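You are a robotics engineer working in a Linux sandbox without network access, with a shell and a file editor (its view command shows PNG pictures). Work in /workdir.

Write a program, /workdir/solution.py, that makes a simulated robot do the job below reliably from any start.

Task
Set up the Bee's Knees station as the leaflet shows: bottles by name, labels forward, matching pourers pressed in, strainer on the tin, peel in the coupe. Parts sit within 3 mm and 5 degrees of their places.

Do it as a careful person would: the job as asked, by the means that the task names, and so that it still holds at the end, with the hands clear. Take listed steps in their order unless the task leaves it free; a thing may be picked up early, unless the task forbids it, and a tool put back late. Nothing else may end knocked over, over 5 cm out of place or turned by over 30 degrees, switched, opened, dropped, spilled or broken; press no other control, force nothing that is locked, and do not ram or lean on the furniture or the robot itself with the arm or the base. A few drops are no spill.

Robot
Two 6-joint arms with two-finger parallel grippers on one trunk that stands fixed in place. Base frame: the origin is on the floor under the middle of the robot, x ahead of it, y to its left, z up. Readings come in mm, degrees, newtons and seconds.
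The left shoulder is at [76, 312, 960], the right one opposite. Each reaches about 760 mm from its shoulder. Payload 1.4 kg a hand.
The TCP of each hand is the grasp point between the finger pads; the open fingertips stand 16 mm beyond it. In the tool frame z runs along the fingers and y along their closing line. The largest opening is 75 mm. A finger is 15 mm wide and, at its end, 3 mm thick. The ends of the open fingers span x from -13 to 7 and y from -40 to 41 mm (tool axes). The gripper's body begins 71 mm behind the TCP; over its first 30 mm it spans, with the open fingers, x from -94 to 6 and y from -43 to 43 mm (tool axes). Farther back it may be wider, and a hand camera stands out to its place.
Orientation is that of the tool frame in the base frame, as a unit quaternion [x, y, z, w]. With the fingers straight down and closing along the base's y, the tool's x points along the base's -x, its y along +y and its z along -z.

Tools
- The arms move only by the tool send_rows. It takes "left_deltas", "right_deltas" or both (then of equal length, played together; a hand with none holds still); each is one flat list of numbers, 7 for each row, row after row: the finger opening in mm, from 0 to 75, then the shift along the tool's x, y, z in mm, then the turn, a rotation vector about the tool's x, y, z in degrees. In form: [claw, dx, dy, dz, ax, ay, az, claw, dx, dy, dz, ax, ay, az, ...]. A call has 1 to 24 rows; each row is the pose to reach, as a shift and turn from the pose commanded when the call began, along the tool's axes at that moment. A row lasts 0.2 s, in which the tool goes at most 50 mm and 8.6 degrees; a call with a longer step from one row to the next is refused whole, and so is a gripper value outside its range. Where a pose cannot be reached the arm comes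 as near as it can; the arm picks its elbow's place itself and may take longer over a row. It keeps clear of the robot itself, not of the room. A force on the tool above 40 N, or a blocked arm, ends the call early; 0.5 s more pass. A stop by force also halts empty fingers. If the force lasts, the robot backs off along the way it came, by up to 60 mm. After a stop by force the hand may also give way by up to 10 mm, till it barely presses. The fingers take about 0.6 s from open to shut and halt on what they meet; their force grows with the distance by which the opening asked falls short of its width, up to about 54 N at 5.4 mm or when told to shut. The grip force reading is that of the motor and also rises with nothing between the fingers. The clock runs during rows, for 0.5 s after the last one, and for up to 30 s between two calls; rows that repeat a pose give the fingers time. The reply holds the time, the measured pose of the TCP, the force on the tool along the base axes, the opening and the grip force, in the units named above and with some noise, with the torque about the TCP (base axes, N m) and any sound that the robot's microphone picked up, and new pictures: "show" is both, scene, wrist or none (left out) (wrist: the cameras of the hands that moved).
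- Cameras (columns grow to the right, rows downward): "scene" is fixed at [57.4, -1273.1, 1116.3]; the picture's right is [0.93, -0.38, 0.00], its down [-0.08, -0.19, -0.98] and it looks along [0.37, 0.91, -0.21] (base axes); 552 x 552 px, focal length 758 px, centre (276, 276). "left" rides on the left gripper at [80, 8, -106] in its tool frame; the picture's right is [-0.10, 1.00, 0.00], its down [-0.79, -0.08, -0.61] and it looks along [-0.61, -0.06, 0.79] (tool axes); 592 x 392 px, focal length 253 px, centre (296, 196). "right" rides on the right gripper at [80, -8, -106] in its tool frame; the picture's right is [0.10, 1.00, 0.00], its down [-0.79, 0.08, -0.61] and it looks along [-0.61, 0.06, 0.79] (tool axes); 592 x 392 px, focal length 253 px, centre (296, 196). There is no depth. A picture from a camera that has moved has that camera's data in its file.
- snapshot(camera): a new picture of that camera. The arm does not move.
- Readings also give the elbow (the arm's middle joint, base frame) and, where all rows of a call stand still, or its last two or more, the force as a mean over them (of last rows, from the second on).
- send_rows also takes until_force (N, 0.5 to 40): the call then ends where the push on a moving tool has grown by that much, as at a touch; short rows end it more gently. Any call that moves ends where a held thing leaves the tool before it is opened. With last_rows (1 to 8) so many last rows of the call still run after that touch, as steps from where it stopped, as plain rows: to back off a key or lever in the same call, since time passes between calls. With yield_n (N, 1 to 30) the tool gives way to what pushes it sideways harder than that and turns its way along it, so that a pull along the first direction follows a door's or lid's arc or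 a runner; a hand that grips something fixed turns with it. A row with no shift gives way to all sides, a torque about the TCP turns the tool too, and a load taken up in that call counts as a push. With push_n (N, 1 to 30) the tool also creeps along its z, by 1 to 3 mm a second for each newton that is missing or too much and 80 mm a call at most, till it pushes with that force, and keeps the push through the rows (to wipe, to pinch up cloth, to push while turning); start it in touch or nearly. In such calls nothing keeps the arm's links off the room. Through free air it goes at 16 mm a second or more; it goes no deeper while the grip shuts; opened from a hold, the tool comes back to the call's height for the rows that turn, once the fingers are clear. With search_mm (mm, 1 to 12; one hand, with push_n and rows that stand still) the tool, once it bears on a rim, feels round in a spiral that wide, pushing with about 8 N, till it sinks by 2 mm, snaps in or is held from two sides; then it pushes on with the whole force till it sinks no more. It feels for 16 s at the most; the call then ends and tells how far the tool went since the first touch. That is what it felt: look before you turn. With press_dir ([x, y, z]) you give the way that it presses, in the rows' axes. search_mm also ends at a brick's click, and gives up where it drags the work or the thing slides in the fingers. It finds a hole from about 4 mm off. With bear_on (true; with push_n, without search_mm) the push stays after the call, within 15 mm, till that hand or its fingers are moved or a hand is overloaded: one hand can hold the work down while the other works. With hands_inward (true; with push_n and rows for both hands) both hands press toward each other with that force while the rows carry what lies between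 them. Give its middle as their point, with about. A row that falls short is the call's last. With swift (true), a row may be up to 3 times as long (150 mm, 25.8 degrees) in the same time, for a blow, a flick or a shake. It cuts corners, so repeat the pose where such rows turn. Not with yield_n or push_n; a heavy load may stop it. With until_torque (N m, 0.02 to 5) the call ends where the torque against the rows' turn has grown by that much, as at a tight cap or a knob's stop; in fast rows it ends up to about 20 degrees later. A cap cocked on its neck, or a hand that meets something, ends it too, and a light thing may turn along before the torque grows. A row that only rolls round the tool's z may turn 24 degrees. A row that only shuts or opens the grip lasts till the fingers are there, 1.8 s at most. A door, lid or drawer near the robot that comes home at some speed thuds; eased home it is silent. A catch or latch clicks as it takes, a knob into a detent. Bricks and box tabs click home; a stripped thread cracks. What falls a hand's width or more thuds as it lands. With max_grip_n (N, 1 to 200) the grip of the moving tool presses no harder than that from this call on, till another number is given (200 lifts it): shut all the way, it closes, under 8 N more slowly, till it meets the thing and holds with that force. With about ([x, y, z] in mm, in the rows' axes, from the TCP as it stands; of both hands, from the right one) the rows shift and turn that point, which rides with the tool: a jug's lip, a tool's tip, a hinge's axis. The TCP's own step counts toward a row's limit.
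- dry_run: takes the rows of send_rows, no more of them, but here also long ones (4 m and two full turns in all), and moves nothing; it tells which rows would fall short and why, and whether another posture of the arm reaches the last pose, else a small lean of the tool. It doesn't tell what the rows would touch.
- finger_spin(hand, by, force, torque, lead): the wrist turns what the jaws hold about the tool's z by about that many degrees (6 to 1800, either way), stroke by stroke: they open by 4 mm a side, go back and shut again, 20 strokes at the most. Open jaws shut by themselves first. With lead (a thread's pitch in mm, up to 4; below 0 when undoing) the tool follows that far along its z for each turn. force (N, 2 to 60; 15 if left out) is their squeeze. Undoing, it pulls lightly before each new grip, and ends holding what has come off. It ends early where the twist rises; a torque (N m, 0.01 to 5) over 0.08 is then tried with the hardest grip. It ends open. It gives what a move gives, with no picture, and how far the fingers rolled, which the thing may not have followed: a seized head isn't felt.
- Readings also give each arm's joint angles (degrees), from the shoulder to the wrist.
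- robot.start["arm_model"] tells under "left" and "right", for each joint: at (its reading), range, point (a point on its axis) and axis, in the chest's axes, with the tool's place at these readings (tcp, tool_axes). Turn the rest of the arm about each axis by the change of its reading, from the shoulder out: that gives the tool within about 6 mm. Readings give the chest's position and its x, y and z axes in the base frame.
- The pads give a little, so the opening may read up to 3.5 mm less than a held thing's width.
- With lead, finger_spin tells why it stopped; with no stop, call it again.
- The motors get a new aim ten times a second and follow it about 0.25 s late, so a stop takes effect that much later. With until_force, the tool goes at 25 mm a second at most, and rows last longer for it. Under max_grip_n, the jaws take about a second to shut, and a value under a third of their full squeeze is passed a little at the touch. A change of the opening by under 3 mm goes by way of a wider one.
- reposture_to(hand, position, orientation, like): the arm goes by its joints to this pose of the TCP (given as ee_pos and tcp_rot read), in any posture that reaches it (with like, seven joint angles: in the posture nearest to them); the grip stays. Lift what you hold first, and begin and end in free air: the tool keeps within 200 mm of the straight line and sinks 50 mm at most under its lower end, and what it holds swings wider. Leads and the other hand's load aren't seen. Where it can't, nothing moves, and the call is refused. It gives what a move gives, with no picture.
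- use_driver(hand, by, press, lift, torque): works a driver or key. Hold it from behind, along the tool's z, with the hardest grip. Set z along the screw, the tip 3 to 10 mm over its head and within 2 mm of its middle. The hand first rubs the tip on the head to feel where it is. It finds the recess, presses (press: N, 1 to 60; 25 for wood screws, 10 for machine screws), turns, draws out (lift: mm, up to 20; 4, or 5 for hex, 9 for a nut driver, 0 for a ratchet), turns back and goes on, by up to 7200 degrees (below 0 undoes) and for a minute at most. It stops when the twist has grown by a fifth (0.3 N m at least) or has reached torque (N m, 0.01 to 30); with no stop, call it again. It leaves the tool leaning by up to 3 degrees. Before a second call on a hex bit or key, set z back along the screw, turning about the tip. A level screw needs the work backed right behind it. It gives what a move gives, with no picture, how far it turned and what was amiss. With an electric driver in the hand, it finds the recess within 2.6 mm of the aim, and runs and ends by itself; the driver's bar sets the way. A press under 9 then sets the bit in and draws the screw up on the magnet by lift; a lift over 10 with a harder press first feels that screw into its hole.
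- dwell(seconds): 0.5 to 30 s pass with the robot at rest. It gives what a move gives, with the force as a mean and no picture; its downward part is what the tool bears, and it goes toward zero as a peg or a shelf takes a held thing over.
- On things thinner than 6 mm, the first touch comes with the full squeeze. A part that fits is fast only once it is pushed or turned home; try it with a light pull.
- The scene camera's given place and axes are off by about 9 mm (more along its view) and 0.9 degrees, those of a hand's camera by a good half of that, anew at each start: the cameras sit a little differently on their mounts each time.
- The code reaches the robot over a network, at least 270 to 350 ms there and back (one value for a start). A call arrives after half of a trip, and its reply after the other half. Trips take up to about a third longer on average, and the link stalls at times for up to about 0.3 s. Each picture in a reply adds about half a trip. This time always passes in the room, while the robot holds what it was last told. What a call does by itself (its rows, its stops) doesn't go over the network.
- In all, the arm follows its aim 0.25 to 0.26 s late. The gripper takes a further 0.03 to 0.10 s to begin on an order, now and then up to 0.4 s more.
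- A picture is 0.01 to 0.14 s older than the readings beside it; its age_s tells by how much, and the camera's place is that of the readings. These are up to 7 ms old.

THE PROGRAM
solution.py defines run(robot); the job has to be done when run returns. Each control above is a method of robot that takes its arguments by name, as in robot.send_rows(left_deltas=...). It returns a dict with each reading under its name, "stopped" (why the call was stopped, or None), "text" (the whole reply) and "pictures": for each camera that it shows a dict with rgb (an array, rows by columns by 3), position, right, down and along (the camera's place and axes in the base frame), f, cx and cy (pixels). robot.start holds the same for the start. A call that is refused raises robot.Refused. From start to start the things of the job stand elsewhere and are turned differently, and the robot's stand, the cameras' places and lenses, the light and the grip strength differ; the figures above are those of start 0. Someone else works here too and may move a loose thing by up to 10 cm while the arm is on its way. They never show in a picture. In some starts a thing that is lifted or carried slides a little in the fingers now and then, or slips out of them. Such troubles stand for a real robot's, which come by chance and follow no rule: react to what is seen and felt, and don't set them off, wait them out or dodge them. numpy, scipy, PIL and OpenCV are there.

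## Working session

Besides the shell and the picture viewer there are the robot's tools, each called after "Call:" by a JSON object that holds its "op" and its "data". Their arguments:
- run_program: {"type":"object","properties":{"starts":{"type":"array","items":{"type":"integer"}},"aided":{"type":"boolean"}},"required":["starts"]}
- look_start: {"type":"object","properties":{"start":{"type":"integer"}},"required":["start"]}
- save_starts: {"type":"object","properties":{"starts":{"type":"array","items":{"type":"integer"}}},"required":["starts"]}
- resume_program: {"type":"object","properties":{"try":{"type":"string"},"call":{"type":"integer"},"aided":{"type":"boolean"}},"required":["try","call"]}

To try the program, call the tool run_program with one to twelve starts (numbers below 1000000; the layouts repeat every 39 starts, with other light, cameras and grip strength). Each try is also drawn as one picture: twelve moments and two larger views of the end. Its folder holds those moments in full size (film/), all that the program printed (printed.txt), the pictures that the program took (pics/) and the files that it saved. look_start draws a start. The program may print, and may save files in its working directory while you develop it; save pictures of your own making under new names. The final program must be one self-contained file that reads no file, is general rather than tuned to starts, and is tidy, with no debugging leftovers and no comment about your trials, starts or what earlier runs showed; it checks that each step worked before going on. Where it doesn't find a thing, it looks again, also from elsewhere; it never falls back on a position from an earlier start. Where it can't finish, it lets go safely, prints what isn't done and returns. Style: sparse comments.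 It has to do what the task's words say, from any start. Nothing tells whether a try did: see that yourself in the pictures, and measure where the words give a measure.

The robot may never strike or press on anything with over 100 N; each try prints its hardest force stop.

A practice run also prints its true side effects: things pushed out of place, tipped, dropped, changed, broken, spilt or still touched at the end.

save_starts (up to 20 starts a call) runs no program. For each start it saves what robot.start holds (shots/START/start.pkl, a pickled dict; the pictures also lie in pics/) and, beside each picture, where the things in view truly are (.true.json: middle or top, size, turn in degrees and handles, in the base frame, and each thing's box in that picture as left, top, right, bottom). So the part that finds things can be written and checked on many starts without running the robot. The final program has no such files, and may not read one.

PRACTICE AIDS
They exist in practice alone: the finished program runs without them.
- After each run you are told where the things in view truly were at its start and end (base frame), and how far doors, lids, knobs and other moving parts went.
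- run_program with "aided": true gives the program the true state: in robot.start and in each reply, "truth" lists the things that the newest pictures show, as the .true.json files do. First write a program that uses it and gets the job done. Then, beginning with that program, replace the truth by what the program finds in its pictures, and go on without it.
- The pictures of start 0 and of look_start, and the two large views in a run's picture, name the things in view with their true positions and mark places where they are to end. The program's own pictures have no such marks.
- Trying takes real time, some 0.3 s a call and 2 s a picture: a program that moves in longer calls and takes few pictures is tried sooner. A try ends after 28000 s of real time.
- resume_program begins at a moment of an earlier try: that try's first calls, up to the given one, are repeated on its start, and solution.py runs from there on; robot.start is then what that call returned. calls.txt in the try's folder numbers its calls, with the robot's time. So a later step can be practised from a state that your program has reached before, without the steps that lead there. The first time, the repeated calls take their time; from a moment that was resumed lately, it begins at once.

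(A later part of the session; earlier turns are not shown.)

```bash
cd /workdir; cat src/vision.py src/body.py src/arm.py
```

```text
from shapes import *
# ---------------------------------------------------------------- fitting shapes to pictures


def lever(d):
    """Carries a nudge over to a point that lies d away."""
    L = np.eye(6)
    L[:3, 3:] = np.cross(np.eye(3), d).T * RAD
    return L


def sample(image, uv):
    uv = np.clip(uv, -9999, 9999).astype(np.float32)
    return cv2.remap(image, uv[..., 0], uv[..., 1], cv2.INTER_LINEAR, borderMode=cv2.BORDER_REPLICATE)


class Thing:
    def __init__(self, name, shape, T=None):
        self.name, self.shape, self.pose = name, shape, T

    def middle(self):
        return apply(self.pose, self.shape.middle)

    def gap(self, points, within):
        """Distance of points from the thing; exact only where it is less than within."""
        p = apply(inv(self.pose), points)
        gap = box_gap(p, self.shape.middle, self.shape.half)
        near = gap < within
        if near.any():
            gap[near] = np.maximum(gap[near], self.shape.gap(p[near]))
        return gap

    def hides(self, points, eye):
        back = inv(self.pose)
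        p = apply(back, points)
        ray = apply(back, eye) - p
        length = norm(ray)
        ray = ray / length[:, None] + 1e-9
        ends = (np.array(self.shape.bounds)[:, None] - p) / ray
        first, last = np.maximum(ends.min(0).max(1), 3.0), np.minimum(ends.max(0).min(1), length)
        hit = last > first
        if hit.any():
            t = np.linspace(first[hit], last[hit], 24)
            gap = self.shape.gap(p[hit] + t[..., None] * ray[hit])
            hit[hit] = (gap < np.minimum(t[1] - t[0], 2.0) / 2).any(0)
        return hit


def in_sight(points, eye, spheres, things):
    ray, centres = points - eye, spheres[:, :3] - eye
    length, ray = norm(ray)[:, None], unit(ray)

    def passes(centres, radii):
        along = ray @ centres.T
        t = np.clip(along, 0, length)
        return (centres ** 2).sum(1) - 2 * t * along + t * t > radii ** 2

    seen = passes(centres, spheres[:, 3] + 2.5).all(1)
    for thing in things:
        near = seen & ~passes(thing.middle()[None] - eye, norm(thing.shape.half))[:, 0]
        if near.any():
            seen[near] = ~thing.hides(points[near], eye)
    return seen


class View:
    """A picture, the camera's pose and its covariance, and the parts of the robot that block the sight."""

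    def __init__(self, picture, T, cov, own, spheres):
        self.rgb, self.pose, self.cov, self.spheres = picture["rgb"], T, cov, spheres
        self.f, self.centre = picture["f"], np.array([picture["cx"], picture["cy"]]) - 0.5
        self.open = np.zeros(self.rgb.shape[:2], np.uint8)
        self.open[3:-3, 3:-3] = 1
        for corners in own:
            cv2.fillConvexPoly(self.open, cv2.convexHull(np.int32(self.pixels(corners) + 0.5)), 0)
        self.open = cv2.erode(self.open, np.ones((5, 5), np.uint8))
        self.image = cv2.GaussianBlur(self.rgb.astype(np.float32), (0, 0), 0.6)

    def pixels(self, local):
        return local[..., :2] / np.maximum(local[..., 2:], 1e-3) * self.f + self.centre

    def project(self, points):
        return self.pixels(apply(inv(self.pose), points))

    def shows(self, points, things=()):
        seen = sample(self.open, self.project(points)[None])[0] > 0
        if seen.any():
            seen[seen] = in_sight(points[seen], self.pose[:3, 3], self.spheres, things)
        return seen

    def colours(self, points):
        return sample(self.image, self.project(points)[None])[0]

    def from_above(self, image, corner, step, size, z):
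        """An image of this view laid on a level plane, with rows along x and columns along y."""
        K = np.array([[self.f, 0, self.centre[0]], [0, self.f, self.centre[1]], [0, 0, 1]])
        H = K @ inv(self.pose)[:3] @ [[0, step, corner[0]], [step, 0, corner[1]], [0, 0, z], [0, 0, 1]]
        return cv2.warpPerspective(image, H, (size[1], size[0]), flags=cv2.INTER_LINEAR | cv2.WARP_INVERSE_MAP)


class Trace:
    """How much a picture looks like an edge, at half-pixel steps across each edge point of a shape."""

    def __init__(self, view, shape, T, cov, things, reach=None):
        self.view = view
        rows = shape.edges(apply(inv(T), view.pose[:3, 3]))
        rows = rows[view.shows(apply(T, rows[:, :3]), things)]
        P, m, contrast = apply(T, rows[:, :3]), rows[:, 3:6] @ T[:3, :3].T, rows[:, 6:9]
        self.rows, self.weight = rows, rows[:, 9]
        if not len(rows):
            return
        local, n = apply(inv(view.pose), P), (m @ view.pose[:3, :3])[:, :2]
        self.J = np.c_[m, np.cross(P - T[:3, 3], m) * RAD] * (view.f / local[:, 2] / norm(n))[:, None]
        L = lever(T[:3, 3] - view.pose[:3, 3])
        self.cov = L @ view.cov @ L.T
        sigma = np.sqrt(((self.J @ (cov + self.cov)) * self.J).sum(1))
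        self.reach = reach or int(min(2.5 * np.percentile(sigma, 90) + 5, 60))
        self.steps = np.arange(-self.reach, self.reach + 0.1, 0.5)
        self.uv, self.n = view.pixels(local), unit(n)
        wide = np.arange(-self.reach - 0.5, self.reach + 0.6, 0.5)
        at, side = self.uv[:, None] + wide[:, None] * self.n[:, None], self.n[:, None, ::-1] * (1.4, -1.4)
        before, middle, after = (sample(view.image, at + k * side) for k in (-1, 0, 1))
        colour = (before + middle + after) / 3
        change, skew = colour[:, 2:] - colour[:, :-2], norm(after - before)[:, 1:-1] / 4.8
        signed = np.maximum((change * unit(contrast)[:, None]).sum(2), 0)
        self.strength = np.where(contrast.any(1)[:, None], signed, norm(change)) / 1.73
        floor = 2.0 + 0.02 * colour[:, 1:-1].mean(2)
        self.edge = self.strength ** 2 / (self.strength ** 2 + floor ** 2 + 6 * skew ** 2)

    def agreement(self, nudges, blur):
        """Evidence for each nudge of the shape, over what the clutter round it gives."""
        near = ndimage.gaussian_filter1d(ndimage.maximum_filter1d(self.edge, 2 * int(blur) + 1), 1.5 * blur)
        near = near - 0.7 * ndimage.uniform_filter1d(near, 2 * int(5 * blur + 6) + 1)
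        near[:, [0, -1]] = 0
        index = np.clip(2 * (nudges @ self.J.T + self.reach) + 0.5, 0, len(self.steps) - 1).astype(int)
        return near[np.arange(len(near)), index] @ self.weight

    def match(self, x, sigma):
        """The edges nearest to the nudged shape, and how far each is trusted."""
        a, b, c = self.strength[:, :-2], self.strength[:, 1:-1], self.strength[:, 2:]
        at = self.steps[1:-1] + np.clip(0.25 * (a - c) / np.minimum(a - 2 * b + c, -1e-6), -0.25, 0.25)
        trust = ((b >= a) & (b > c)) * self.edge[:, 1:-1] / (1 + ((at - (self.J @ x)[:, None]) / sigma) ** 2 / 3) ** 2
        best = np.arange(len(at)), (trust * np.sqrt(b)).argmax(1)
        return at[best], trust[best] * self.weight


class Fit:
    """The pose of a shape that suits some views best, near a guess with a covariance."""

    def __init__(self, shape, guess, cov, views, things=(), rounds=3):
        self.pose, self.cov, self.seen, self.quality, self.evidence = guess, cov, 0.0, 0.0, 0.0
        root = np.linalg.cholesky(cov)
        for scale in (1.0, 0.3, 0.0)[:rounds]:
            traces = [Trace(view, shape, self.pose, cov * scale ** 2, things) for view in views]
            self.traces = [t for t in traces if len(t.weight) > 5]
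            if not self.traces:
                self.seen = self.quality = self.evidence = 0.0
                return
            mean = offset(self.pose, guess)
            x = self.search(mean, root, scale) if scale else np.zeros(6)
            self.pose = nudge(self.pose, self.polish(x, mean, np.linalg.inv(cov)))

    def search(self, mean, root, scale):
        J = np.vstack([t.J for t in self.traces]) @ root
        power, axes = np.linalg.eigh(J.T @ J / len(J))
        pixels, basis = np.sqrt(np.maximum(power, 1e-9)), root @ axes
        gain = min(1.0, 150 / sum(t.weight.sum() for t in self.traces))
        slack = [np.sqrt(((t.J @ t.cov) * t.J).sum(1).mean()) for t in self.traces]
        centre, best = np.linalg.solve(basis, mean), np.zeros((1, 6))
        blur, width = 0.6, np.full(6, scale)
        while np.prod(np.maximum(1.5 * scale * pixels / blur, 1)) > 1200:
            blur *= 1.2
        while True:
            z = best[RNG.integers(len(best), size=1200)] + RNG.normal(size=(1200, 6)) * width
            z = np.vstack([best, z])
            score = sum(t.agreement(z @ basis.T, max(blur, 0.7 * s)) for t, s in zip(self.traces, slack))
            best = z[np.argsort(0.5 * ((z - centre) ** 2).sum(1) - gain * score)[:20]]
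            if blur < 0.55:
                return basis @ best[0]
            width, blur = np.minimum(width * 0.8, blur / pixels), max(blur * 0.65, 0.5)

    def polish(self, x, mean, prior):
        own = np.zeros((len(self.traces), 6))
        for sigma in (1.3, 1.0, 0.8, 0.6, 0.5, 0.5):
            parts, found = [], 0.0
            for t, e in zip(self.traces, own):
                at, trust = t.match(x + e, sigma)
                found, t.trust = found + trust.sum(), trust
                trust = trust / sigma ** 2 / max(1.0, trust.sum() / 60)
                H = t.J.T @ (trust[:, None] * t.J)
                fade = np.linalg.inv(np.eye(6) + H @ t.cov)
                parts.append((fade @ H, fade @ t.J.T @ (trust * at)))
            self.cov = np.linalg.inv(prior + sum(H for H, _ in parts))
            x = self.cov @ (prior @ mean + sum(b for _, b in parts))
            own = [t.cov @ (b - H @ x) for t, (H, b) in zip(self.traces, parts)]
        self.cov = (self.cov + self.cov.T) / 2
        self.seen = sum(t.weight.sum() for t in self.traces)
        self.quality = found / self.seen
        self.evidence = sum(t.agreement(x + e, 0.6) for t, e in zip(self.traces, own))
        return x

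    def completeness(self):
        """The share of edges that was found in the worse half, upper or lower, of the shape."""
        if not self.traces:
            return 0.0
        z, weight, trust = np.vstack([np.c_[t.rows[:, 2], t.weight, t.trust] for t in self.traces]).T
        return min(trust[half].sum() / weight[half].sum() for half in np.array_split(np.argsort(z), 2))
from vision import *
# ---------------------------------------------------------------- the robot's own body

FINGER = np.array([(x, r + 0.04 * max(-z, 0), z, r) for z, r, xs in (
    (14.5, 1.5, (5.5, 0, -5.5)), (9, 2, (5, -2, -10)), (1, 2.5, (5, -6, -16)), (-9, 3.5, (4, -10, -24)),
    (-21, 5.5, (3, -15, -33)), (-35, 8.5, (1, -21, -43)), (-53, 13, (-3, -27, -51, -75))) for x in xs])
PALM = np.array([(x, y, -85, 23) for x in (-15, -44, -73) for y in (-25, 25)]
                + [(x, y, -68, 13) for x in (-6, -82) for y in (-58, -30, 0, 30, 58)]
                + [(-44, 0, z, 32) for z in (-115, -145, -175)]
                + [(x, 0, -123, 11) for x in (5, 30, 55)] + [(90, y, -119, 19) for y in (-8, 8)], float)
LIMBS = ((4, np.array([(x, 0, 0, 38) for x in (-25, 25)], float)),
         (3, np.array([(0, 0, 0, 42), (35, 0, -35, 36), (50, 0, -74, 42)], float)),
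         (2, np.array([(x, 0, min(x, 60), 45) for x in (0, 50, 100, 150, 200)], float)),
         (1, np.array([(0, 0, z, 52) for z in (50, 100, 150, 200)], float)),
         (0, np.array([(5, 0, z, 62) for z in (-60, 0)], float)))
FINGER_HULL = np.array([(7, 0, 17), (7, 2, 17), (-7, 0, 16), (-7, 2.5, 16), (9, 22, -47), (9, 24, -66), (9, 3, -62),
                        (-20, 0, 1), (-90, 2, -53), (-90, 25, -53)], float)
PALM_HULL = np.stack(grid((-94, 7), (-76, 76), (-58, -101)), 1)
TIPS, HAND = 2 * 12, 2 * len(FINGER) + len(PALM)


def hand_spheres(width):
    """Centres and radii in the tool frame, the finger ends first."""
    finger = FINGER + (0, width / 2, 0, 0)
    return np.vstack([np.stack([finger, finger * (1, -1, 1, 1)], 1).reshape(-1, 4), PALM])


def arm_spheres(hand, q, tool, width):
    frames = links(hand, q)
    parts = [(tool, hand_spheres(width))] + [(frames[k], s) for k, s in LIMBS]
    return np.concatenate([apply(T, s[:, :3]) for T, s in parts], -2), np.concatenate([s[:, 3] for _, s in parts])


def camera_pose(picture):
    U, _, V = np.linalg.svd(np.c_[picture["right"], picture["down"], picture["along"]])
    return pose(picture["position"], U @ V)


class Calibration:
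    """A Kalman filter over the errors of both arms and the board's place, fed with sightings of the board.

    An arm's errors are the camera's mount, the joints' zeros, their flex and play, and the pose of its base."""
    MEAN = np.r_[[0] * 6, 0, 0.3, 0, 0.3, 0, 0, 0, 0.04, 0.07, 0.35, 1.3, 0, 0.35, 0.11, 0, 0, -1.5, 0, -1.0, 0]
    SIGMA = np.r_[4, 4, 9, [0.55] * 3, 0.6, 0.6, 0.8, 2, 1.8, 2.8, 0.001, 0.03, 0.06, 0.15, 0.4, 0.001,
                  0.4, 0.04, 8, 4, 4, 0.3, 0.4, 0.2]
    SCATTER = np.array([0.05, 0.03, 0.03, 0.06, 0.06, 0.06])
    BOARD = np.array([50.0, 50.0, 10.0])

    def __init__(self):
        n = len(self.MEAN)
        self.part = {"left": slice(0, n), "right": slice(n, 2 * n)}
        self.x = np.r_[self.MEAN, self.MEAN, 0, 0, 0]
        self.forget()

    def forget(self):
        self.P = spread(*self.SIGMA, *self.SIGMA, *self.BOARD)

    def move_board(self, T):
        self.x[-3:] = *T[:2, 3], yaw_of(T)
        self.P[-3:, -3:] += spread(*self.BOARD)

    def anchor(self):
        """Ties the frame to the board as it stands, so that places already found stay valid."""
        self.P = self.P - self.P[:, -3:] @ np.linalg.solve(self.P[-3:, -3:] + spread(0, 0, 0), self.P[-3:])

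    def board(self, x=None):
        x = self.x if x is None else x
        return pose(x[..., -3:] * (1, 1, 0) + UP * TABLE, rot("z", x[..., -1]))

    def tool(self, hand, q, play=0.0, load=0.0, x=None):
        x = (self.x if x is None else x)[..., self.part[hand]]
        torque = gravity_torque(hand, q, load)
        q = q + x[..., 6:12] + x[..., 12:18] * torque
        q[..., 3] += x[..., 18] * np.tanh(torque[..., 3] / 0.05)
        q[..., 0] -= x[..., 19] * play
        base = pose(shoulder(hand))
        return nudge(base, x[..., 20:]) @ inv(base) @ links(hand, q)[-1]

    def mount(self, hand, x=None):
        x = (self.x if x is None else x)[..., self.part[hand]]
        return pose(x[..., :3], rotvec(x[..., 3:6]))

    def camera(self, shot):
        """The camera's pose, how the seen board depends on the errors, and the covariances of both."""
        hand, q, play, load, mount = shot[:5]
        n = len(self.x)
        x = self.x + 0.01 * np.eye(n + 1, n, -1)
        C = self.tool(hand, q, play, load, x) @ mount @ self.mount(hand, x)
        H = offset(self.board(), C[0] @ inv(C[1:]) @ self.board(x[1:])).T * 100
        loose = self.SCATTER * (1 + 5 * load)
        loose[3] += (0.1 + abs(self.x[self.part[hand]][18])) * np.exp(-(gravity_torque(hand, q, load)[3] / 0.15) ** 2)
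        joints = H[:, self.part[hand]][:, 6:12] * loose
        return C[0], H, H @ self.P @ H.T + joints @ joints.T + spread(0.15, 0.15, 0.15, 0.03, 0.03, 0.03)

    def learn(self, H, S, seen, cov):
        gain = self.P @ H.T @ np.linalg.inv(S)
        self.x = self.x + gain @ offset(self.board(), seen)
        self.P = self.P - gain @ (S - cov) @ gain.T
        self.P = (self.P + self.P.T) / 2
from body import *
# ---------------------------------------------------------------- driving an arm

Shot = namedtuple("Shot", "hand q play load mount width spheres picture")


def to_chart(q):
    """Joint angles with the wrist's replaced by heading, bank and tilt: lines in these keep a load upright."""
    wrist = np.stack([q[..., 1:4].sum(-1) - 180, q[..., 4], q[..., 5]], -1)
    return np.concatenate([q[..., :3], Rot.from_euler("YXZ", wrist, True).as_euler("ZXY", True)], -1)


def from_chart(u):
    q = np.concatenate([u[..., :3], Rot.from_euler("ZXY", u[..., 3:], True).as_euler("YXZ", True)], -1)
    q[..., 3] += 180 - q[..., 1] - q[..., 2]
    return q


class Arm:
    """Poses given to and taken from an arm are true ones; joint angles are as the motors read them."""
    STIFFNESS = np.array([80.0, 70.0, 95.0, 10.0, 10.0, 10.0]) * RAD

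    def __init__(self, robot, hand, calibration):
        self.robot, self.hand, self.calibration = robot, hand, calibration
        self.command = self.reading(robot.start)
        self.given_mount = inv(self.command) @ camera_pose(robot.start["pictures"][hand])
        self.q = ik(hand, self.command)[0]
        self.width, self.claw = robot.start[hand + "_grip_width"], 75.0
        self.lag, self.play, self.adrift, self.sounds = np.zeros(6), 0.0, False, ""
        self.held, self.hold, self.load, self.near = None, None, 0.0, None
        self.target = self.tool()

    def reading(self, reply):
        return pose(reply[self.hand + "_ee_pos"], Rot.from_quat(reply[self.hand + "_tcp_rot"]).as_matrix())

    def read(self, reply):
        q = ik(self.hand, self.reading(reply))[0]
        self.play = np.clip(self.play + (q[0] - self.q[0]) / 0.11, -1, 1)
        self.sounds += reply.get("heard", "")
        self.q, self.width = q, reply[self.hand + "_grip_width"]
        self.carry()

    def carry(self):
        if self.held:
            self.held.pose = self.tool() @ self.hold

    def tool(self, q=None):
        return self.calibration.tool(self.hand, self.q if q is None else q, self.play, self.load)

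    def mount(self):
        return self.given_mount @ self.calibration.mount(self.hand)

    def solve(self, T, passes=3):
        q, room = ik(self.hand, T)
        for _ in range(passes):
            q, room = ik(self.hand, links(self.hand, q)[-1] @ inv(self.tool(q)) @ T)
        return q, room

    def spheres(self):
        return np.column_stack(arm_spheres(self.hand, self.q, self.tool(), self.width))

    def give(self, q, point, force):
        """How far the joints must be told to go beyond q for a point of the tool to push with a force."""
        p = (links(self.hand, q + 0.01 * np.eye(7, 6, -1))[-1] @ np.append(point, 1.0))[:, :3]
        return (p[1:] - p[0]) @ force * 0.1 / RAD / self.STIFFNESS

    def braced(self, q):
        """The joint angles to ask for, so that the arm stands at q under its load."""
        return q + self.give(q, apply(self.hold, self.held.shape.middle), 9.81 * self.load * UP) if self.held else q

    def send(self, path):
        poses = links(self.hand, np.array(path))[-1]
        steps = inv(self.command) @ poses
        rows = np.c_[np.full(len(steps), self.claw), steps[:, :3, 3], logrot(steps[:, :3, :3])]
        try:
            reply = self.robot.send_rows(**{self.hand + "_deltas": rows.ravel().tolist()})
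        except self.robot.Refused as refusal:
            raise Trouble(f"a move was refused: {refusal}") from None
        self.read(reply)
        self.command = poses[-1]
        fault = reply["stopped"] or next((key for key in reply if "out of reach" in key), None)
        if fault:
            self.command, self.target, self.lag, self.adrift = self.reading(reply), self.tool(), np.zeros(6), True
            raise Trouble(f"the {self.hand} arm stopped: {fault}")

    def travel(self, nodes):
        """Goes through free air, from node to node of a route."""
        if self.adrift:
            try:
                self.read(self.robot.reposture_to(hand=self.hand, position=self.command[:3, 3].tolist(),
                                                  orientation=Rot.from_matrix(self.command[:3, :3]).as_quat().tolist()))
                self.adrift = False
            except self.robot.Refused:
                pass
        shift, turn = (24.0, 6.0) if self.held else (38.0, 7.5)
        for a, b in zip(nodes, nodes[1:]):
            poses = links(self.hand, from_chart(np.linspace(a, b, 31)))[-1]
            steps = offset(poses[:-1], poses[1:])
            done = np.r_[0, np.maximum(norm(steps[:, :3]) / shift, norm(steps[:, 3:]) / turn).cumsum()]
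            ends = np.linspace(0, done[-1], int(done[-1] / 20) + 2)
            for begin, end in zip(ends, ends[1:]):
                rows = np.arange(int(end - begin) + 4) + 1
                speed = np.minimum(np.minimum(rows, rows[::-1]) / 4, 1)
                share = np.interp(begin + (end - begin) * speed.cumsum() / speed.sum(), done, np.linspace(0, 1, 31))
                self.send([self.braced(q) for q in from_chart(a + np.outer(share, b - a))])
        self.lag, self.target = np.zeros(6), self.tool(from_chart(nodes[-1]))

    def step(self, T, learn=(1, 1, 1, 1, 1, 1), point=(0, 0, 0), push=0.0):
        """Goes straight to T and learns how the soft joints lag; returns how far a point of the tool is from its aim."""
        (begin, end), room = self.solve(np.array([self.target, T]))
        if room[1] < -1:
            raise Trouble(f"the {self.hand} arm cannot reach")
        first, last = ik(self.hand, self.command)[0], self.braced(end) + self.lag + self.give(end, point, -push * UP)
        way = offset(self.command, links(self.hand, last)[-1])
        rows = int(max(norm(way[:3]) / 10, norm(way[3:]) / 3)) + 1
        share = np.arange(1, rows + 1)[:, None] / rows
        straight = self.solve(nudge(self.target, share * offset(self.target, T)))[0]
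        self.send(straight + (1 - share) * (first - begin) + share * (last - end))
        self.target, tool = T, self.tool()
        miss = offset(tool @ pose(point), T @ pose(point))
        wanted = self.solve(nudge(tool @ pose(point), miss * learn) @ inv(pose(point)))[0]
        self.lag = np.clip(self.lag + 0.55 * (wanted - self.q), -3.0, 3.0)
        note("   step", T[:3, 3], "miss", miss, "lag", self.lag, "push", push, FORCE.get(self.hand))
        return miss

    def move_held(self, T, learn, push):
        return self.step(T @ inv(self.hold), learn, self.hold[:3, 3], push)

    def glide(self, T, within=0.7, point=(0, 0, 0)):
        for _ in range(7):
            miss = self.step(T, point=point)
            if norm(miss * (1, 1, 0.5, 0.7, 0.7, 0.4)) < within:
                return
        if norm(miss[:3]) > within + 3:
            raise Trouble(f"the {self.hand} hand is held up")

    def set_claw(self, opening, **options):
        self.claw = opening
        rows = [float(opening), 0, 0, 0, 0, 0, 0] * 3
        self.read(self.robot.send_rows(**{self.hand + "_deltas": rows}, **options))

    def snapshot(self, other):
        reply = self.robot.dwell(seconds=0.5)
        self.read(reply)
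        picture = self.robot.snapshot(camera=self.hand)["pictures"][self.hand]
        mount = inv(self.reading(reply)) @ camera_pose(picture)
        return Shot(self.hand, self.q, self.play, self.load, mount, self.width, other.spheres(), picture)
```

```bash
cd /workdir; cat src/scene.py src/watch.py
```

```text
from arm import *
# ---------------------------------------------------------------- planning

Grasp = namedtuple("Grasp", "pose opening width")
FAR = 40.0
TURNS = pose(R=rot("z", np.arange(0, 360, 10)))


def backed(T, distance):
    """A grasp drawn back, half upward and half along the fingers."""
    return pose(distance * unit(UP - T[..., :3, 2])) @ T


def shortest_way(nodes, tips, free):
    """Leads from the first node to the second. Edges are tried as needed; those near a blocked one grow dearer."""
    along = tips - tips[:, None]
    length = norm(along) + 2 * distance.cdist(nodes[:, 3:], nodes[:, 3:])
    cost, good = length + 60, np.zeros(length.shape, bool)
    for _ in range(90):
        before = csgraph.dijkstra(np.where(good, length + 30, cost), indices=1, return_predecessors=True)[1]
        if before[0] < 0:
            break
        way = [0]
        while way[-1] != 1:
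            i, j = way[-1], before[way[-1]]
            share = np.linspace(0, 1, int(length[i, j] / 14) + 3)
            blocked = [] if good[i, j] else share[~free(nodes[i] + np.outer(share, nodes[j] - nodes[i]))]
            if len(blocked):
                spot = tips[i] + np.median(blocked) * along[i, j] - tips[:, None]
                foot = ((spot * along).sum(2) / (norm(along) ** 2 + 1)).clip(0, 1)[..., None] * along
                cost += 200 * np.exp(-(norm(spot - foot) / 45) ** 2)
                cost[i, j] = cost[j, i] = np.inf
                break
            good[i, j] = good[j, i] = True
            way.append(j)
        else:
            return way
    return None


class Scene:
    """The things on the table as far as they are known, and where the arms can go among them."""
    TRUNK, MAST = ((0, 0, 400), (160, 420, 460)), 45.0
    SPAN, WALL = 640.0, 110.0

    def __init__(self, arms, things):
        self.arms, self.things = arms, {thing.name: thing for thing in things}
        self.floor, self.front, self.outline = TABLE + Bottle.HEIGHT, 520.0, np.zeros((0, 2))

    def other(self, arm):
        return next(a for a in self.arms if a is not arm)

    def known(self, *but):
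        return [t for t in self.things.values() if t.pose is not None and t not in but]

    def over_table(self, points):
        p = apply(inv(self.things["leaflet"].pose), points)
        return (np.abs(p[..., 0]) < self.SPAN - 110) & (p[..., 1] > -460)

    def gaps(self, points, radii, things, floor):
        gap = points[..., 2] - floor
        leaflet, flat = self.things["leaflet"].pose, points.reshape(-1, 3)
        if leaflet is None:
            gap = np.minimum(gap, self.front - points[..., 0])
        else:
            p = apply(inv(leaflet), points)
            gap = np.minimum(gap, np.minimum(self.WALL - p[..., 1], np.maximum(self.SPAN - np.abs(p[..., 0]), p[..., 2] - 180)))
        low, high = flat.min(0), flat.max(0)
        for thing in things:
            if box_gap(thing.middle(), (low + high) / 2, (high - low) / 2) < norm(thing.shape.half) + FAR + np.max(radii):
                gap = np.minimum(gap, thing.gap(points, FAR + radii))
        return np.minimum(gap - radii, FAR)

    def clearance(self, arm, q, tool, width, things, carrying=False):
        """The centres and radii of the arm's spheres and of its load's, and the room around each."""
        points, radii = arm_spheres(arm.hand, q, tool, width)
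        upper_arm = list(zip(np.moveaxis(points, -2, 0), radii))[-6:]
        points, radii = points[..., :-6, :], radii[:-6]
        outer = np.arange(len(radii)) < HAND + 5
        if carrying:
            skin = apply(tool @ arm.hold, arm.held.shape.skin())
            n = skin.shape[-2]
            points, radii, outer = np.concatenate([points, skin], -2), np.r_[radii, [2.0] * n], np.r_[outer, [True] * n]
        trunk = np.minimum(box_gap(points, *self.TRUNK), norm(points[..., :2]) - self.MAST)
        for centre, radius in upper_arm:
            trunk = np.minimum(trunk, norm(points - centre[..., None, :]) - radius)
        return points, radii, np.minimum(self.gaps(points, radii, things, self.floor), np.where(outer, trunk - radii, FAR))

    def room_to_move(self, arm, q, width):
        points, radii, gap = self.clearance(arm, q, arm.tool(q), width, self.known(arm.held), arm.held is not None)
        other = self.other(arm).spheres()[2 * len(FINGER):]
        apart = distance.cdist(points.reshape(-1, 3), other[:, :3]) - other[:, 3]
        return points, np.minimum(gap, apart.min(1).reshape(gap.shape) - radii - 15)

    def route(self, arm, goal):
        """Nodes of a free way to the joint angles goal."""
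        ends, width = np.array([arm.q, goal]), arm.width if arm.held else arm.claw
        end_points, end_gaps = self.room_to_move(arm, ends, width)
        low, high = np.minimum(LOW + 1, ends.min(0) - 0.1), np.maximum(HIGH - 1, ends.max(0) + 0.1)
        a, b = to_chart(ends)

        def free(u, margin):
            q = from_chart(u)
            points, gap = self.room_to_move(arm, q, width)
            needed = (end_gaps[:, None] - 2 + margin / 120 * norm(points - end_points[:, None])).min(0)
            return (gap >= np.minimum(needed, margin)).all(1) & ((q > low) & (q < high)).all(1)

        for margin, n in ((24, 0), (24, 30), (20, 80), (14, 80), (9, 120)):
            wrist, m = 0 if arm.held else 15, 6 * n + 1
            T = links(arm.hand, from_chart(a + np.outer(RNG.uniform(-0.7, 1.7, m).clip(0, 1), b - a)))[-1]
            aside = RNG.normal((-40, 0, 130, 0, 0, 0), (70, 60, 70, wrist, wrist, 20), (m, 6)) * RNG.uniform(0.2, 1.4, (m, 1))
            q, room = ik(arm.hand, nudge(T, aside))
            extra = to_chart(np.vstack([q[room > 1], goal]))
            nodes = np.vstack([a, b, extra[free(extra, margin)][:n]])
            way = shortest_way(nodes, links(arm.hand, from_chart(nodes))[-1][:, :3, 3], lambda u: free(u, margin))
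            if way:
                note("  route", arm.hand, margin, len(way))
                return nodes[way]
        raise Trouble(f"the {arm.hand} arm has no free way")

    def vantage(self, arm, points, reach, dislike, ignore=(), worth=None):
        """Joint angles, best first, from which the hand's camera sees the points from about that far."""
        worth = np.full(len(points), 2.5 / len(points)) if worth is None else worth
        n, centre = 5000, worth @ points / worth.sum()
        heading = bearing(centre - shoulder(arm.hand)) + RNG.uniform(-110, 110, n)
        R = aim(heading, RNG.uniform(-30, 70, n), RNG.normal(0, 22, n))
        far = RNG.uniform(0, 1.0, n)
        ray = unit(np.c_[RNG.uniform(-0.65, 0.65, n), RNG.uniform(-0.55, -0.1, n), np.ones(n)])
        T = pose(centre, R) @ pose(-apply(arm.mount(), ray * reach * np.exp(far)[:, None]))
        q, room = arm.solve(T, 1)
        q, cameras, far = q[room > 3], T[room > 3] @ arm.mount(), far[room > 3]
        x, y, z = np.moveaxis(apply(inv(cameras), points), -1, 0)
        framed = (np.abs(x) < 1.1 * z) & (y > -0.74 * z) & (y < np.minimum(np.abs(x) - 0.15 * z, 0.4 * z))
        cost = far + dislike(unit(cameras[:, :3, 3] - centre), q) + np.abs(q - arm.q).max(1) / 600 - framed @ worth
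        order = np.argsort(cost)[:700]
        if len(order):
            order = order[self.room_to_move(arm, q[order], 0.0)[1].min(1) > 25][:60]
        if not len(order):
            raise Trouble(f"the {arm.hand} camera has no place to look from")
        things, spheres = self.known(*ignore), self.other(arm).spheres()
        for i in order:
            cost[i] += (framed[i] & ~in_sight(points, cameras[i, :3, 3], spheres, things)) @ worth
        return q[order[np.argsort(cost[order])]]

    def ease(self, arm, thing, T, opening):
        """The cost of taking or leaving a thing with the tool at poses T; infinite where that cannot be done."""
        cost, things = np.zeros(len(T)), self.known(thing)
        cost[(T[:, 2, 2] > 0.1) | (ik(arm.hand, T)[1] < -6)] = np.inf
        shape = thing.shape
        for poses in (T, backed(T, shape.approach), raised(T, shape.lift), backed(T, shape.approach / 3)):
            alive = np.flatnonzero(cost < np.inf)
            if len(alive):
                q, room = arm.solve(poses[alive], 1)
                gap = self.clearance(arm, q, poses[alive], opening, things)[2]
                gap = np.minimum(np.minimum(gap[:, :TIPS].min(1) + 8.5, gap[:, TIPS:2 * len(FINGER)].min(1) + 4),
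                                 gap[:, 2 * len(FINGER):].min(1))
                cost[alive] += np.where((room > 3) & (gap > 8), 1.5 * np.exp(-gap.clip(0) / 8) + 0.7 * np.exp(-room.clip(0) / 6), np.inf)
        return cost

    def grasp_costs(self, thing, places):
        """The cost of each arm's each grasp for the thing at each of some places."""
        columns = []
        for grasps, opening, _, _ in thing.shape.grasps():
            T = (places[:, None] @ grasps).reshape(-1, 4, 4)
            key = np.round(T.reshape(-1, 16) @ np.sin(np.arange(1.0, 17) ** 2), 6)
            _, first, again = np.unique(key, return_index=True, return_inverse=True)
            columns.append([self.ease(arm, thing, T[first], opening)[again].reshape(len(places), -1) for arm in self.arms])
        return np.concatenate(columns, 2).swapaxes(0, 1).reshape(len(places), -1)

    def free_spots(self, thing):
        """Places on the table, among the things that stand on it, where a thing can be set down."""
        feet = np.vstack([apply(t.pose, t.shape.skin())[:, :2] for t in self.known()] + [self.outline])
        self.outline = cv2.convexHull(feet.astype(np.float32))[:, 0]
        low, high = self.outline.min(0), self.outline.max(0)
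        spots = np.column_stack(grid(np.arange(low[0], high[0], 20), np.arange(low[1], high[1], 20), TABLE + 5))
        inside = np.array([cv2.pointPolygonTest(self.outline, (float(x), float(y)), True) for x, y, _ in spots])
        room = np.min([t.gap(spots, 0) for t in self.known(thing)], 0) - thing.shape.half[1]
        room = np.minimum(np.minimum(room, inside + 10), 60) - norm(spots[:, :2] - (400, 0)) / 40
        kept = []
        for i in np.argsort(-room)[:(room > 10).sum()]:
            if all(norm(spots[i] - other) > 70 for other in kept):
                kept.append(spots[i])
        return [pose(spot - 5 * UP) for spot in kept[:30]]

    def stops(self, thing):
        """Groups of poses, with a cost, at which a thing can wait for another grasp."""
        spots = [(T, 0.0) for T in self.free_spots(thing)]
        holder, others = self.things["holder"], self.known(thing)
        if isinstance(thing.shape, Pourer):
            spots = [(T, 6.0) for T, _ in spots]
            if holder.pose is not None:
                spots += [(holder.pose @ pose([0, y, Holder.SEAT]), 0.0) for y in Holder.HOLES]
                others.remove(holder)
        for spot, cost in spots:
            places = spot @ TURNS
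            skin = apply(places, thing.shape.skin())
            places = places[np.min([t.gap(skin, FAR).min(1) for t in others], 0) > 12]
            if len(places):
                yield places, cost

    def next_move(self, thing, goals, shunned):
        """The arm, the grasp and the place of the first of at most three moves that bring a thing to a goal."""
        own = np.tile(np.concatenate([cost for _, _, _, cost in thing.shape.grasps()]), 2)
        start = self.grasp_costs(thing, thing.pose[None])[0] + own + shunned
        places, table = goals, self.grasp_costs(thing, goals)
        stops = list(self.stops(thing)) if (start + table).min() > 5 else []
        if stops:
            between, end = np.vstack([p for p, _ in stops]), table
            there = np.vstack([self.grasp_costs(thing, p) + cost / 2 for p, cost in stops])
            a, b, via = thing.pose[:3, 3], goals[0, :3, 3], between[:, :3, 3]
            toll = 4 + (norm(via - a) + norm(via - b) - norm(a - b) + 0.3 * norm(via - b)) / 400
            for _ in range(2):
                table = np.vstack([end, there + ((there + own + table.min(0)).min(1) + toll)[:, None]])
            places = np.vstack([goals, between])
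        place, choice = np.unravel_index((start + table).argmin(), table.shape)
        note(" plan", thing.name, "cost", (start + table)[place, choice], start[choice], table[place, choice])
        if (start + table)[place, choice] == np.inf:
            raise Trouble(f"no grasp takes the {thing.name} to its place")
        grasps = [Grasp(G, opening, width) for family, opening, width, _ in thing.shape.grasps() for G in family]
        return self.arms[choice // len(grasps)], grasps[choice % len(grasps)], places[place], place < len(goals), choice
from scene import *
# ---------------------------------------------------------------- looking


class Watch(Scene):
    """Takes pictures with the hand cameras and places them by the board."""

    def __init__(self, robot, things):
        self.calibration = Calibration()
        super().__init__([Arm(robot, hand, self.calibration) for hand in SIDE], things)
        self.board = self.things["board"]

    def go(self, arm, choices):
        barred = []
        for q in choices:
            if len(barred) < 5 and all(np.abs(q - other).max() > 25 for other in barred):
                try:
                    nodes = self.route(arm, q)
                except Trouble:
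                    note("  barred", arm.hand, q)
                    barred.append(q)
                else:
                    return arm.travel(nodes)
        raise Trouble(f"the {arm.hand} arm has no free way")

    def park(self, arm):
        q = np.array([50 * SIDE[arm.hand], -12, 88, 75, 0, 0])
        if np.abs(arm.q - q).max() > 3:
            self.go(arm, [q])

    def develop(self, arm, shot):
        """Makes a view of a picture, and gives with it the terms of the calibration."""
        T, H, S = self.calibration.camera(shot)
        finger = FINGER_HULL + (0, shot.width / 2, 0)
        own = [apply(inv(arm.mount()), hull) for hull in (finger, finger * (1, -1, 1), PALM_HULL)]
        return View(shot.picture, T, np.zeros((6, 6)), own, shot.spheres), H, S

    def on_board(self, thing):
        return (np.abs(apply(inv(self.board.pose), thing.pose[:3, 3])) < self.board.shape.half)[:2].all()

    def register(self, arm, shot):
        """Places a picture by the board, where that is in it, and learns the arm's errors from it."""
        view, H, S = self.develop(arm, shot)
        fit = Fit(self.board.shape, self.board.pose, S, [view], self.known(self.board))
        miss = offset(self.board.pose, fit.pose)
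        view.on_board = fit.seen > 40 and fit.quality > 0.35 and miss @ np.linalg.solve(S, miss) < 36
        note("  look", arm.hand, "board", fit.seen, fit.quality, np.sqrt(miss @ np.linalg.solve(S, miss)), miss)
        if view.on_board:
            self.calibration.learn(H, S, fit.pose, fit.cov)
            shift = self.calibration.board() @ inv(self.board.pose)
            for thing in self.known(*(a.held for a in self.arms)):
                if self.on_board(thing):
                    thing.pose = shift @ thing.pose
            self.board.pose = self.calibration.board()
            view.pose, S = self.board.pose @ inv(fit.pose) @ view.pose, fit.cov
        L = lever(view.pose[:3, 3] - self.board.pose[:3, 3])
        view.cov = L @ S @ L.T
        return view

    def pin(self, view, thing):
        """Corrects the place of a view by a thing in it."""
        L = lever(thing.pose[:3, 3] - view.pose[:3, 3])
        S, view.cov = L @ view.cov @ L.T + spread(0.5, 0.5, 0.5, 0.1, 0.1, 0.1), np.zeros((6, 6))
        fit = Fit(thing.shape, thing.pose, S, [view], self.known(thing))
        note("  pin", thing.name, fit.seen, fit.quality, offset(thing.pose, fit.pose))
        if fit.quality > 0.2:
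            view.pose, S = thing.pose @ inv(fit.pose) @ view.pose, fit.cov
        L = lever(view.pose[:3, 3] - thing.pose[:3, 3])
        view.cov = L @ S @ L.T

    def look(self, arm):
        return self.register(arm, arm.snapshot(self.other(arm)))

    def look_at(self, arm, *wish, **details):
        arm.claw = 0.0
        self.go(arm, self.vantage(arm, *wish, **details))
        return arm.snapshot(self.other(arm))

    def find_board(self, arm):
        guesses = np.column_stack(grid(np.arange(250, 640, 55), np.arange(-275, 280, 55), TABLE))
        guesses = guesses[np.argsort(norm(guesses - (430, 0, TABLE)))]
        for x, y, tilt in ((360, 110, 10), (380, 20, 25), (290, 170, 4)):
            arm.claw = 0.0
            self.go(arm, [arm.solve(pose([x, y * SIDE[arm.hand], 1020], aim(-10 * SIDE[arm.hand], tilt)))[0]])
            shot = arm.snapshot(self.other(arm))
            view = self.develop(arm, shot)[0]
            for guess in pose(guesses, rot("z", -90)):
                fit = Fit(self.board.shape, guess, spread(20, 20, 12, 2.5, 2.5, 7), [view], self.known(self.board))
                if fit.seen > 90 and fit.quality > 0.45:
                    self.calibration.move_board(fit.pose)
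                    self.board.pose = self.calibration.board()
                    self.calibration.learn(*self.calibration.camera(shot)[1:], fit.pose, fit.cov + spread(2, 2, 2, 0.3, 0.3, 0.3))
                    self.board.pose = self.calibration.board()
                    self.front = self.board.pose[0, 3] + 200
                    return
        raise Trouble("the board is not to be seen")

    def find_fingers(self, arm, pictures):
        """Learns the camera's mount from the outline of the shut fingers."""
        part = self.calibration.part[arm.hand]
        T, H = inv(arm.mount()), np.zeros((6, len(self.calibration.x)))
        H[:, part.start:part.start + 6] = -lever(T[:3, 3])
        S = H @ self.calibration.P @ H.T + spread(0.2, 0.2, 0.2, 0.2, 0.2, 0.2)
        fit = Fit(ShutFingers(), T, S, [View(p, np.eye(4), np.zeros((6, 6)), [], np.zeros((0, 4))) for p in pictures])
        note("  fingers", fit.quality, offset(T, fit.pose))
        if fit.quality > 0.3:
            self.calibration.learn(H, S, nudge(self.calibration.board(), offset(T, fit.pose)), fit.cov)

    def calibrate(self):
        """Looks at the board with each wrist turned in many ways."""
        corners, shots = np.column_stack(grid((-110, 0, 110), (-70, 0, 70), Board.TOP)), {}
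        for arm in self.arms:
            self.park(self.other(arm))
            if self.board.pose is None:
                self.find_board(arm)
            shots[arm], postures = [], [arm.q]

            def dislike(toward, q):
                return 2 * np.maximum(0.7 - toward[:, 2], 0) - distance.cdist(q, postures).min(1) / 70

            while len(shots[arm]) < 7:
                if len(postures) > 14:
                    raise Trouble(f"the {arm.hand} arm could not be calibrated")
                shot = self.look_at(arm, apply(self.board.pose, corners), 260, dislike, [self.board])
                postures.append(arm.q)
                if self.register(arm, shot).on_board:
                    shots[arm].append(shot)
        # A second pass starts from errors that are nearly right, where the filter's linear terms hold.
        self.calibration.forget()
        for arm in self.arms:
            self.find_fingers(arm, [shot.picture for shot in shots[arm]])
            for shot in shots[arm]:
                self.register(arm, shot)
        self.calibration.anchor()
        return [self.register(arm, shot) for arm in self.arms for shot in shots[arm]]

    def scan(self, arm, cells, count):
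        """Views that between them show each of some points from several sides."""
        self.park(self.other(arm))
        views, need = [], np.ones(len(cells))
        for _ in range(count):
            used = unit(np.array([view.pose[:3, 3] for view in views] + [(0, 0, 0)]) - need @ cells / need.sum())

            def dislike(toward, q):
                return -3 * np.minimum(toward[:, 2], 0.8) - distance.cdist(toward, used).min(1).clip(0, 0.5)

            views.append(self.register(arm, self.look_at(arm, cells, 230, dislike, worth=4 * need / need.sum())))
            need[views[-1].shows(cells, self.known()) & (norm(cells - views[-1].pose[:3, 3]) < 500)] *= 0.5
        return views
```

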